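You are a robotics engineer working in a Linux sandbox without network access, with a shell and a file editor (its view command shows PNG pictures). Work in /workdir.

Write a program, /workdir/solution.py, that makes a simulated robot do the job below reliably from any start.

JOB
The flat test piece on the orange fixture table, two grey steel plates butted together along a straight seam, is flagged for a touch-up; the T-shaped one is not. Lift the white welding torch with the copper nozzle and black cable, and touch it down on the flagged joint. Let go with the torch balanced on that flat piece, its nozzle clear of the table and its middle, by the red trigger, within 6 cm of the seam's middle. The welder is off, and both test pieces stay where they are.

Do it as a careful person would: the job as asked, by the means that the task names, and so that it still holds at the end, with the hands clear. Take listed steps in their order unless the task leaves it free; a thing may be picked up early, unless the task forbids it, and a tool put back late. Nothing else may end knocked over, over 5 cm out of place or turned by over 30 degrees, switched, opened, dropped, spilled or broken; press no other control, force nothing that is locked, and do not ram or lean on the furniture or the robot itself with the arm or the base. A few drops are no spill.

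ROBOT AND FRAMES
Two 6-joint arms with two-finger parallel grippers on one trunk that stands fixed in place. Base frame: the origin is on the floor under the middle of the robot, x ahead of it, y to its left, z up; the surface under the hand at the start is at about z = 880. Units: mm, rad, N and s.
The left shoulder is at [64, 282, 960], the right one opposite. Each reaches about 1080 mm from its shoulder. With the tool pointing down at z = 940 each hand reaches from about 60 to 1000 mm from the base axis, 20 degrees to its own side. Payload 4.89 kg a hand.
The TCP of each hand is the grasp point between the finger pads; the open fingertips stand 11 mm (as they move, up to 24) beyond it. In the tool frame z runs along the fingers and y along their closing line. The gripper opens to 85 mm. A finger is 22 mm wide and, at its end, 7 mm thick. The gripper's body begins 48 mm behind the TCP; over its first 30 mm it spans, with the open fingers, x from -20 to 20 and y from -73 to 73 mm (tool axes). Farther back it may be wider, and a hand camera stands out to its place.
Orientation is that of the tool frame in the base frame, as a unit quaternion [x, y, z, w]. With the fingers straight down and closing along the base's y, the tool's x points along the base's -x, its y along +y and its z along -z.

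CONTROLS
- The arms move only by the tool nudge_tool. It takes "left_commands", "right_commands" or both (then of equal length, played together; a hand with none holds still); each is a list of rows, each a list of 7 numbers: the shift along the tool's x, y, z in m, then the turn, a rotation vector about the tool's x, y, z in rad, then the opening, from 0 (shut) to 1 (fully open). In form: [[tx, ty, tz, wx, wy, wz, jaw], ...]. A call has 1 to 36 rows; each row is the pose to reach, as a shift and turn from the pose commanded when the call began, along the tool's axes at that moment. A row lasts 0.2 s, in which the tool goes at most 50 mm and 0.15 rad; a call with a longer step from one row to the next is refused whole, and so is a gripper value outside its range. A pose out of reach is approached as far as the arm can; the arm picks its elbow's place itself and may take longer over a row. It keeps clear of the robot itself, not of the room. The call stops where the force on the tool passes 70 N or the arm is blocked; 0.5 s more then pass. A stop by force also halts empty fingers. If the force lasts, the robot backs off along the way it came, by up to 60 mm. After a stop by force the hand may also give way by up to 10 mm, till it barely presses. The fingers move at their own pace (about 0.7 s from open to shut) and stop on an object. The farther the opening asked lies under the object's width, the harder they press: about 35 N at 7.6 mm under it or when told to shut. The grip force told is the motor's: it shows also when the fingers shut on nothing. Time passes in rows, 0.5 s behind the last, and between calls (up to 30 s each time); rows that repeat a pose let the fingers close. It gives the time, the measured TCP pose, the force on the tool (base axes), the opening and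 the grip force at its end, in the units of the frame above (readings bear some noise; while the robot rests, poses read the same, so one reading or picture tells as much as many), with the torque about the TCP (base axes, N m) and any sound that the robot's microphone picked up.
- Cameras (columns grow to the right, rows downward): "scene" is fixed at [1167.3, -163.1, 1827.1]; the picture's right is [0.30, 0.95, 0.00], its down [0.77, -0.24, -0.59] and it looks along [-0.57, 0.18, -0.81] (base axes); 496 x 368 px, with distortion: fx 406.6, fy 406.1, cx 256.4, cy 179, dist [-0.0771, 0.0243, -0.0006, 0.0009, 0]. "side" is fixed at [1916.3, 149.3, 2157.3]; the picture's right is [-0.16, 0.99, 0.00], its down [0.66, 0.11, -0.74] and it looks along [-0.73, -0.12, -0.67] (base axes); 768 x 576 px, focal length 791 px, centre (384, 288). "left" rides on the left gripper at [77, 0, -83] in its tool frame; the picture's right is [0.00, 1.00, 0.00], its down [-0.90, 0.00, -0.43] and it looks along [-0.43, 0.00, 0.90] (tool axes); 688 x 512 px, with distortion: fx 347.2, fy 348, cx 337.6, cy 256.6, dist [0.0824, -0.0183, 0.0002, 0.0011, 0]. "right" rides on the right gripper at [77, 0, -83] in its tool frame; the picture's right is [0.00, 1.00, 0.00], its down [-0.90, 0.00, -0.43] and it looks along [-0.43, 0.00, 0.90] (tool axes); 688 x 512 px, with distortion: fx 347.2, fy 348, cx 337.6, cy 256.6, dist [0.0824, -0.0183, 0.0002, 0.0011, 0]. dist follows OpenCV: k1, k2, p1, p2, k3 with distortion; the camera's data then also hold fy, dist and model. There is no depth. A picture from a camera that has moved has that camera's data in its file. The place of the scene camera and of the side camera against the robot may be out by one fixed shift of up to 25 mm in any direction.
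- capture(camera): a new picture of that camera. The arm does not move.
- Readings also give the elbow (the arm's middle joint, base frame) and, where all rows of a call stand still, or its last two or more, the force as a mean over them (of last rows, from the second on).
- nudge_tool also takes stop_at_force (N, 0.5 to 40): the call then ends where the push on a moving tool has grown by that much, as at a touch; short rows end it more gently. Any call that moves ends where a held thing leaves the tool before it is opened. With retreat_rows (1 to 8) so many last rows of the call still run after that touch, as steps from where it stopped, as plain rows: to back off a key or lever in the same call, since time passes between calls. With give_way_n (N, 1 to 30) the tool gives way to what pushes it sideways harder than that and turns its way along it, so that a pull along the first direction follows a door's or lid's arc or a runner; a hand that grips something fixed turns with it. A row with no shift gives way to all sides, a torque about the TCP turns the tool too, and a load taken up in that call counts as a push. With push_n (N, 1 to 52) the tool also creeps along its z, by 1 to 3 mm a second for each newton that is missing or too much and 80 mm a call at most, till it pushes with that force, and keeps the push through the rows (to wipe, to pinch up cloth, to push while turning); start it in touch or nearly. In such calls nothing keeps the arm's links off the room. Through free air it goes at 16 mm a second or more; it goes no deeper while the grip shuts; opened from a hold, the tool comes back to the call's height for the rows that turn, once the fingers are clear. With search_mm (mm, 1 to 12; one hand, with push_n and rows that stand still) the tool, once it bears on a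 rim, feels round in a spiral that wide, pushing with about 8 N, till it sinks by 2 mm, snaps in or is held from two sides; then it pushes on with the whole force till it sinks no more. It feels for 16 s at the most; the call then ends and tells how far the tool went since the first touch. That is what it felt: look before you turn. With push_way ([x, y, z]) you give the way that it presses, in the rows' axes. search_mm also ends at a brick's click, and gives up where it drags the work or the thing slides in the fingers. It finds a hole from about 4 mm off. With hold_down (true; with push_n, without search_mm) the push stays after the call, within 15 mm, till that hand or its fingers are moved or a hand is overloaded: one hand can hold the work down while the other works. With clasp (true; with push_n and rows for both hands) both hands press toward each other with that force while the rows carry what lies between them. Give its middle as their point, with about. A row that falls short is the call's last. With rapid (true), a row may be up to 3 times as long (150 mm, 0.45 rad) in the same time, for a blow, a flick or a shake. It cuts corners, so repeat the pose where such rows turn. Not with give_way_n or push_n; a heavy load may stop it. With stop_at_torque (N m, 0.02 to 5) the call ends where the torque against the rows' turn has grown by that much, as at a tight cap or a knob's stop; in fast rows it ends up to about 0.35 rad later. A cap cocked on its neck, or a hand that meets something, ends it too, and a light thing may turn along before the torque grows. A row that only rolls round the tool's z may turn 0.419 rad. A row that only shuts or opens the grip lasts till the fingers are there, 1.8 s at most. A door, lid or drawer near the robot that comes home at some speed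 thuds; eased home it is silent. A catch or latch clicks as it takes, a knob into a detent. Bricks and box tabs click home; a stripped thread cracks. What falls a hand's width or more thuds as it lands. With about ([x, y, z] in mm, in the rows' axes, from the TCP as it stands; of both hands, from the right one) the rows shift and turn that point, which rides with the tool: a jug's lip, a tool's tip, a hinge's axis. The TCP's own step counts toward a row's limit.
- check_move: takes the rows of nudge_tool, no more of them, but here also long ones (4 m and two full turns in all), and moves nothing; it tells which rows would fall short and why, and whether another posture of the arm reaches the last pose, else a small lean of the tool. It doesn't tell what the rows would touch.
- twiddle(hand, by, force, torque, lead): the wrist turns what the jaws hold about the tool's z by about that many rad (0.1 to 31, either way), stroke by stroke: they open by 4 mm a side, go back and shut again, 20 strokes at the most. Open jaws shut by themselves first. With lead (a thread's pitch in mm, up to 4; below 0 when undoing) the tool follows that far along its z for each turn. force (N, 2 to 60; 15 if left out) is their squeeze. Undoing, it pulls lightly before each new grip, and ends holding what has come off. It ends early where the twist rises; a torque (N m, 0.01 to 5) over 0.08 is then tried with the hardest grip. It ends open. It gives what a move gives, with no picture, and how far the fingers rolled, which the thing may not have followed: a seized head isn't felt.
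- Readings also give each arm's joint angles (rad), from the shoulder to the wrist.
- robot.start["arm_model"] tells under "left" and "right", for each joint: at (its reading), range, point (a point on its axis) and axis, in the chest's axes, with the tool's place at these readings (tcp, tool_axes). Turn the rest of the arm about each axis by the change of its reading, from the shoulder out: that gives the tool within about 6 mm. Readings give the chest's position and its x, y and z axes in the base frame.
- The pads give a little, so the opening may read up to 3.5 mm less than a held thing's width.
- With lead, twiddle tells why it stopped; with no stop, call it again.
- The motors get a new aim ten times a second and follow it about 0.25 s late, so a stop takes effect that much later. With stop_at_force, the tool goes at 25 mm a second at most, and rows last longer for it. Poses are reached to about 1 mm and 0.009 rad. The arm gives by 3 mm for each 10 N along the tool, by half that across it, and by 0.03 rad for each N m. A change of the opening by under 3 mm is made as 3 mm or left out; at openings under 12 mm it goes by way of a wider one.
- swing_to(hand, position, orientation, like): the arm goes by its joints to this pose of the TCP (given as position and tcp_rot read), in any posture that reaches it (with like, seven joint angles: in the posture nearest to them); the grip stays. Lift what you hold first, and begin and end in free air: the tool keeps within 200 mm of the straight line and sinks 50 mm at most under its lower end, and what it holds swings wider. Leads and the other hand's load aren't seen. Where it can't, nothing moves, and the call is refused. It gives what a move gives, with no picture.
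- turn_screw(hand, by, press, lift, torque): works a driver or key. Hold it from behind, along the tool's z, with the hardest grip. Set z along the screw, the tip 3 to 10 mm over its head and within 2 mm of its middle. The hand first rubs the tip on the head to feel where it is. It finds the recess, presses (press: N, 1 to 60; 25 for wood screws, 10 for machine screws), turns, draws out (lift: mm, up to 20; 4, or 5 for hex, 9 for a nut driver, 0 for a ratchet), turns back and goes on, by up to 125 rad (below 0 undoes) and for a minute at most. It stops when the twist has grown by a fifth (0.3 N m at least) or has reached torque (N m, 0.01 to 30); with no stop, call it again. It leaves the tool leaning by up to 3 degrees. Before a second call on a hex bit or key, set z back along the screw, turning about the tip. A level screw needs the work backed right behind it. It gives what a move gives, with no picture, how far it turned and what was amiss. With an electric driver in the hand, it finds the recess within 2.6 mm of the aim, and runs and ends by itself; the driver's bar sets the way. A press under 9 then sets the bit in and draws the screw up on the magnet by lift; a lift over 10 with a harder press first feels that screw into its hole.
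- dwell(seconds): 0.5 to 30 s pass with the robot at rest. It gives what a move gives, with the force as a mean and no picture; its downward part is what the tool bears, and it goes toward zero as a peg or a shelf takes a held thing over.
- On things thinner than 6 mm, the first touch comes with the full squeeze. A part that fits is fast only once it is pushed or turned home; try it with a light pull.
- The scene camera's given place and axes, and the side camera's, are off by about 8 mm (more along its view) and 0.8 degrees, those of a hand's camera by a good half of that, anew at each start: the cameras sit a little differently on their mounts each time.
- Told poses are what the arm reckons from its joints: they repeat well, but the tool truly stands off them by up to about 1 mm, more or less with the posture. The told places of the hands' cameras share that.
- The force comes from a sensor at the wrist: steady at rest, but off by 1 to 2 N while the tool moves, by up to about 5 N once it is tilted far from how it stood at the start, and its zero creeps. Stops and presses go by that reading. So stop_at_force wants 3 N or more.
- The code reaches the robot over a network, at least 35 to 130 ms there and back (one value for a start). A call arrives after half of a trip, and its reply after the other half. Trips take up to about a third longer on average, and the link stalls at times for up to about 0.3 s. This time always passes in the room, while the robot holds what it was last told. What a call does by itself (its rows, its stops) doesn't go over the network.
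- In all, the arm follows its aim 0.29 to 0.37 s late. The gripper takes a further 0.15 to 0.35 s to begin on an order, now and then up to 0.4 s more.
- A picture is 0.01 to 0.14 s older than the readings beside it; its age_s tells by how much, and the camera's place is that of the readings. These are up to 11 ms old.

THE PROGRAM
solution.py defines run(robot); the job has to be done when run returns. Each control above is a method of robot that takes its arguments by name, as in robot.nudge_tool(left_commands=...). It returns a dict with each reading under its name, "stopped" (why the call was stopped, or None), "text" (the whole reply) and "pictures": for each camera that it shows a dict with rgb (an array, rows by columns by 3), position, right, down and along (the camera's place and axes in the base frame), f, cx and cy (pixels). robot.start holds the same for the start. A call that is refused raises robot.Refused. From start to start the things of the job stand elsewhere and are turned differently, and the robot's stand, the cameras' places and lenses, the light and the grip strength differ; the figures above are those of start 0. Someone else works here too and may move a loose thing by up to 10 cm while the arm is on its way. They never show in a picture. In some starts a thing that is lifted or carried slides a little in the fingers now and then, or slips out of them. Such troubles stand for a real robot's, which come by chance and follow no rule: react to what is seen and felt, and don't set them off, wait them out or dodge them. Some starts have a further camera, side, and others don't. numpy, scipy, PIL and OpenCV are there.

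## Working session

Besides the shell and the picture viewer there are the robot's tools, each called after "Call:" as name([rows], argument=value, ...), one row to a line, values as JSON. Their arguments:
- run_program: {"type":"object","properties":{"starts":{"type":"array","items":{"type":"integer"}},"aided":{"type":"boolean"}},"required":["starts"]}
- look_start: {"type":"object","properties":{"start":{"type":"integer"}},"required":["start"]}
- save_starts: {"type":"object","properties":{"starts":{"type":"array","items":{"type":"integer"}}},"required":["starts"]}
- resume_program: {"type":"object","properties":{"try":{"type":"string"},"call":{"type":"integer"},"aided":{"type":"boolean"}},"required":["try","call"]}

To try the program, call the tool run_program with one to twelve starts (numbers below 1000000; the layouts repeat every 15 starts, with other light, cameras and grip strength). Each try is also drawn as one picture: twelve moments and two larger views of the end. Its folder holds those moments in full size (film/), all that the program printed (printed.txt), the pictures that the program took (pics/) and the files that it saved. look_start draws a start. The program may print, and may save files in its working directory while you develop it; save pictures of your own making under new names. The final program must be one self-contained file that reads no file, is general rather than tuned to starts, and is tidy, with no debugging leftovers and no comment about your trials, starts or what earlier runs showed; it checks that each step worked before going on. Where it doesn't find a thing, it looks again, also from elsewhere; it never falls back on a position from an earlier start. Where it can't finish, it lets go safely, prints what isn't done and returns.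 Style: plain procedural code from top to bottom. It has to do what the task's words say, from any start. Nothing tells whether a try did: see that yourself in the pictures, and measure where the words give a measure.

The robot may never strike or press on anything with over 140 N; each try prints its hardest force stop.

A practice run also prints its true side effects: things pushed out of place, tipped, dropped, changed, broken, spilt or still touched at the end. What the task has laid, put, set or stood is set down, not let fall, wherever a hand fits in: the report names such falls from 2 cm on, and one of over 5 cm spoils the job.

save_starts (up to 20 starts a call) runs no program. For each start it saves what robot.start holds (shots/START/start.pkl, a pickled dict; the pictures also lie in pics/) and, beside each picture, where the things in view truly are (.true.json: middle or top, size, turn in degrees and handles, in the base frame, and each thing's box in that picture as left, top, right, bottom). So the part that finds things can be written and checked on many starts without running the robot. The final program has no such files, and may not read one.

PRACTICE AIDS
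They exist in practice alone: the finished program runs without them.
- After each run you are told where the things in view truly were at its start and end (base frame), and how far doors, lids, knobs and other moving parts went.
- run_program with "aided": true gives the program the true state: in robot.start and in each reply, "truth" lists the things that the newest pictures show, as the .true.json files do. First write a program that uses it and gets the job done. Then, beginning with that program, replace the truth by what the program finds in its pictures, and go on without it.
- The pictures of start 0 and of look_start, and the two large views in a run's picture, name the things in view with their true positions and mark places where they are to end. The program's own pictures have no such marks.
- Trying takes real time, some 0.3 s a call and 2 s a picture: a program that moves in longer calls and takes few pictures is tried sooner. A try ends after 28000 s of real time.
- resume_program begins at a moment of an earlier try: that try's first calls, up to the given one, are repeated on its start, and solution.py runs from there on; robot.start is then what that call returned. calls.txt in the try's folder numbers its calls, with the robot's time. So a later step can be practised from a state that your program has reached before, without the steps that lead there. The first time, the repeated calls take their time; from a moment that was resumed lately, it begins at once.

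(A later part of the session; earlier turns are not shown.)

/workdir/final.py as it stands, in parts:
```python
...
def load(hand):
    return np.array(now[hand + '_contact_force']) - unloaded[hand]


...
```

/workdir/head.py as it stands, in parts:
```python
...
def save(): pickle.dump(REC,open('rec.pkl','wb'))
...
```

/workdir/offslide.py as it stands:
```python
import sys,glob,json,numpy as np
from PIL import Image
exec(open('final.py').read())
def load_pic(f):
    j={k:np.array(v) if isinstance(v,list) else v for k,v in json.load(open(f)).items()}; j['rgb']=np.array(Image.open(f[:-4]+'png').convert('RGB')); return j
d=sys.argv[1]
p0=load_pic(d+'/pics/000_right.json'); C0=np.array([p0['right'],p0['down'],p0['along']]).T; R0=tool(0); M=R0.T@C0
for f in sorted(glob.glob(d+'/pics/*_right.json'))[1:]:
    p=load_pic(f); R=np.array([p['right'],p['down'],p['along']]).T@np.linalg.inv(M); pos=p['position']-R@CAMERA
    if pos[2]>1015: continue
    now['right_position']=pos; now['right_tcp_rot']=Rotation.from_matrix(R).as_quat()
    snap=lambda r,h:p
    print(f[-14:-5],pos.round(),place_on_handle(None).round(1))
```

View /workdir/pics/ends.png

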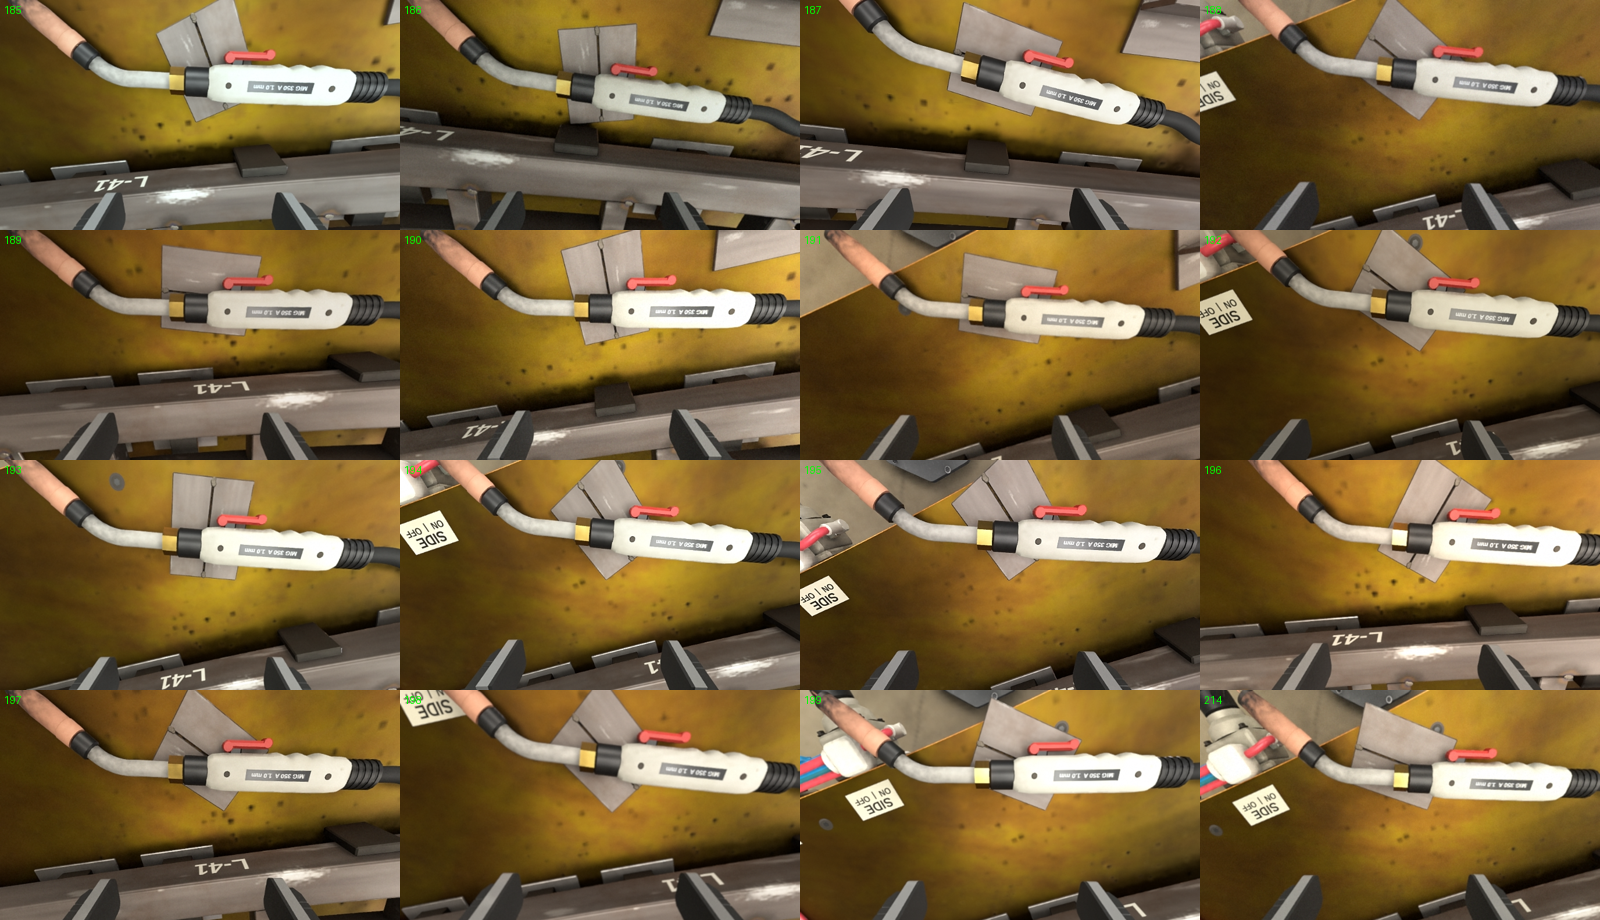

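```bash
cd /workdir; for d in runs/073_start186 runs/074_start193 runs/074_start196 runs/074_start197 runs/074_start199; do echo $d; python3 offslide.py $d | awk '{printf "%s; ", $0} END{print ""}' | tr -s ' ' | sed 's/_right//g'; done; python3 - <<'E'
from PIL import Image, ImageDraw
import glob,json
w=Image.new('RGB',(5*320,2*238))
for i,d in enumerate(['073_start186','073_start189','074_start194','074_start197','074_start199']):
    fs=sorted(glob.glob(f'runs/{d}/pics/*_right.json')); z=[json.load(open(f))['position'][2] for f in fs]
    k=next(j for j,v in enumerate(z) if v<970)
    for r,j in enumerate((k,k+3)):
        im=Image.open(fs[j][:-4]+'png').resize((320,238)); ImageDraw.Draw(im).text((4,4),d[-3:]+' '+fs[j][-14:-11],fill=(0,255,0)); w.paste(im,(320*i,238*r))
w.save('pics/slips.png')
E
```

```text
runs/073_start186
025 [ 916. -127. 907.] [-1.4 14.4]; 042 [ 929. -128. 907.] [-1.3 12.1]; 046 [ 745. 16. 1009.] [-0.2 19. ]; 075 [738. 36. 975.] [-4.3 14.2]; 079 [ 752. 18. 1008.] [ 0.6 18.9]; 095 [ 564. 400. 1008.] [ 4.3 21.9]; 
runs/074_start193
025 [917. -77. 907.] [4. 8.6]; 029 [ 733. 18. 1008.] [ 6.1 15.9]; 059 [743. 36. 975.] [3.1 8.7]; 062 [ 749. 17. 1009.] [ 6.6 12.2]; 084 [727. 37. 977.] [3. 8.6]; 087 [ 740. 19. 1010.] [ 6.4 13.1]; 103 [ 505. 352. 1007.] [ 8.2 14.3]; 
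runs/074_start196
025 [857. -85. 908.] [ 1.1 12.7]; 029 [ 668. 18. 1010.] [ 2.8 20.3]; 059 [678. 41. 978.] [-0.3 13.5]; 063 [ 682. 19. 1009.] [ 1.8 15.6]; 080 [ 490. 372. 1010.] [-7.3 32.5]; 
runs/074_start197
025 [ 916. -133. 908.] [ 0.2 11.3]; 042 [ 916. -127. 908.] [0.4 8.9]; 046 [ 740. 16. 1009.] [-2. 26.9]; 073 [744. 35. 973.] [1.3 7.2]; 089 [751. 28. 974.] [1.3 8.4]; 092 [ 752. 18. 1009.] [2.3 8.7]; 107 [ 554. 252. 1008.] [ 3.7 12.2]; 
runs/074_start199
026 [ 861. -180. 907.] [4.8 8.5]; 042 [ 859. -176. 912.] [ 5.2 11.2]; 046 [ 680. 17. 1009.] [ 6.5 13. ]; 064 [ 424. 151. 1009.] [ 8.5 15.2]; 099 [ 428. 146. 1010.] [ 7.5 24.3]; 134 [438. 36. 910.] [5.9 4.2]; 152 [ 424. 135. 1009.] [7. 7.8]; 
```

View /workdir/pics/slips.png

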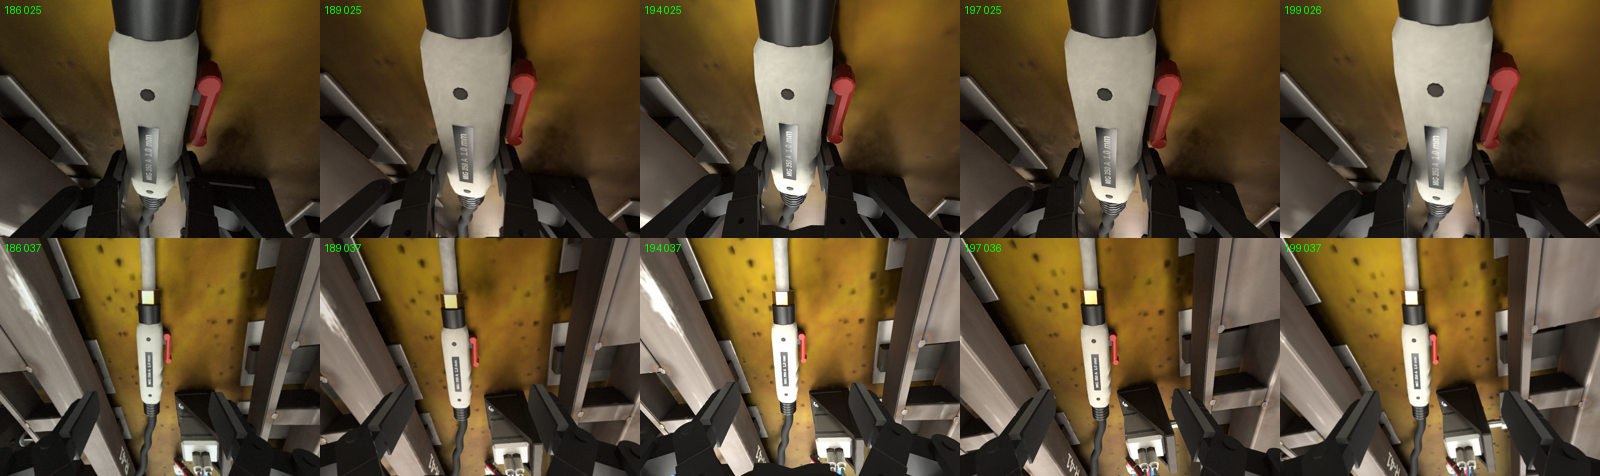

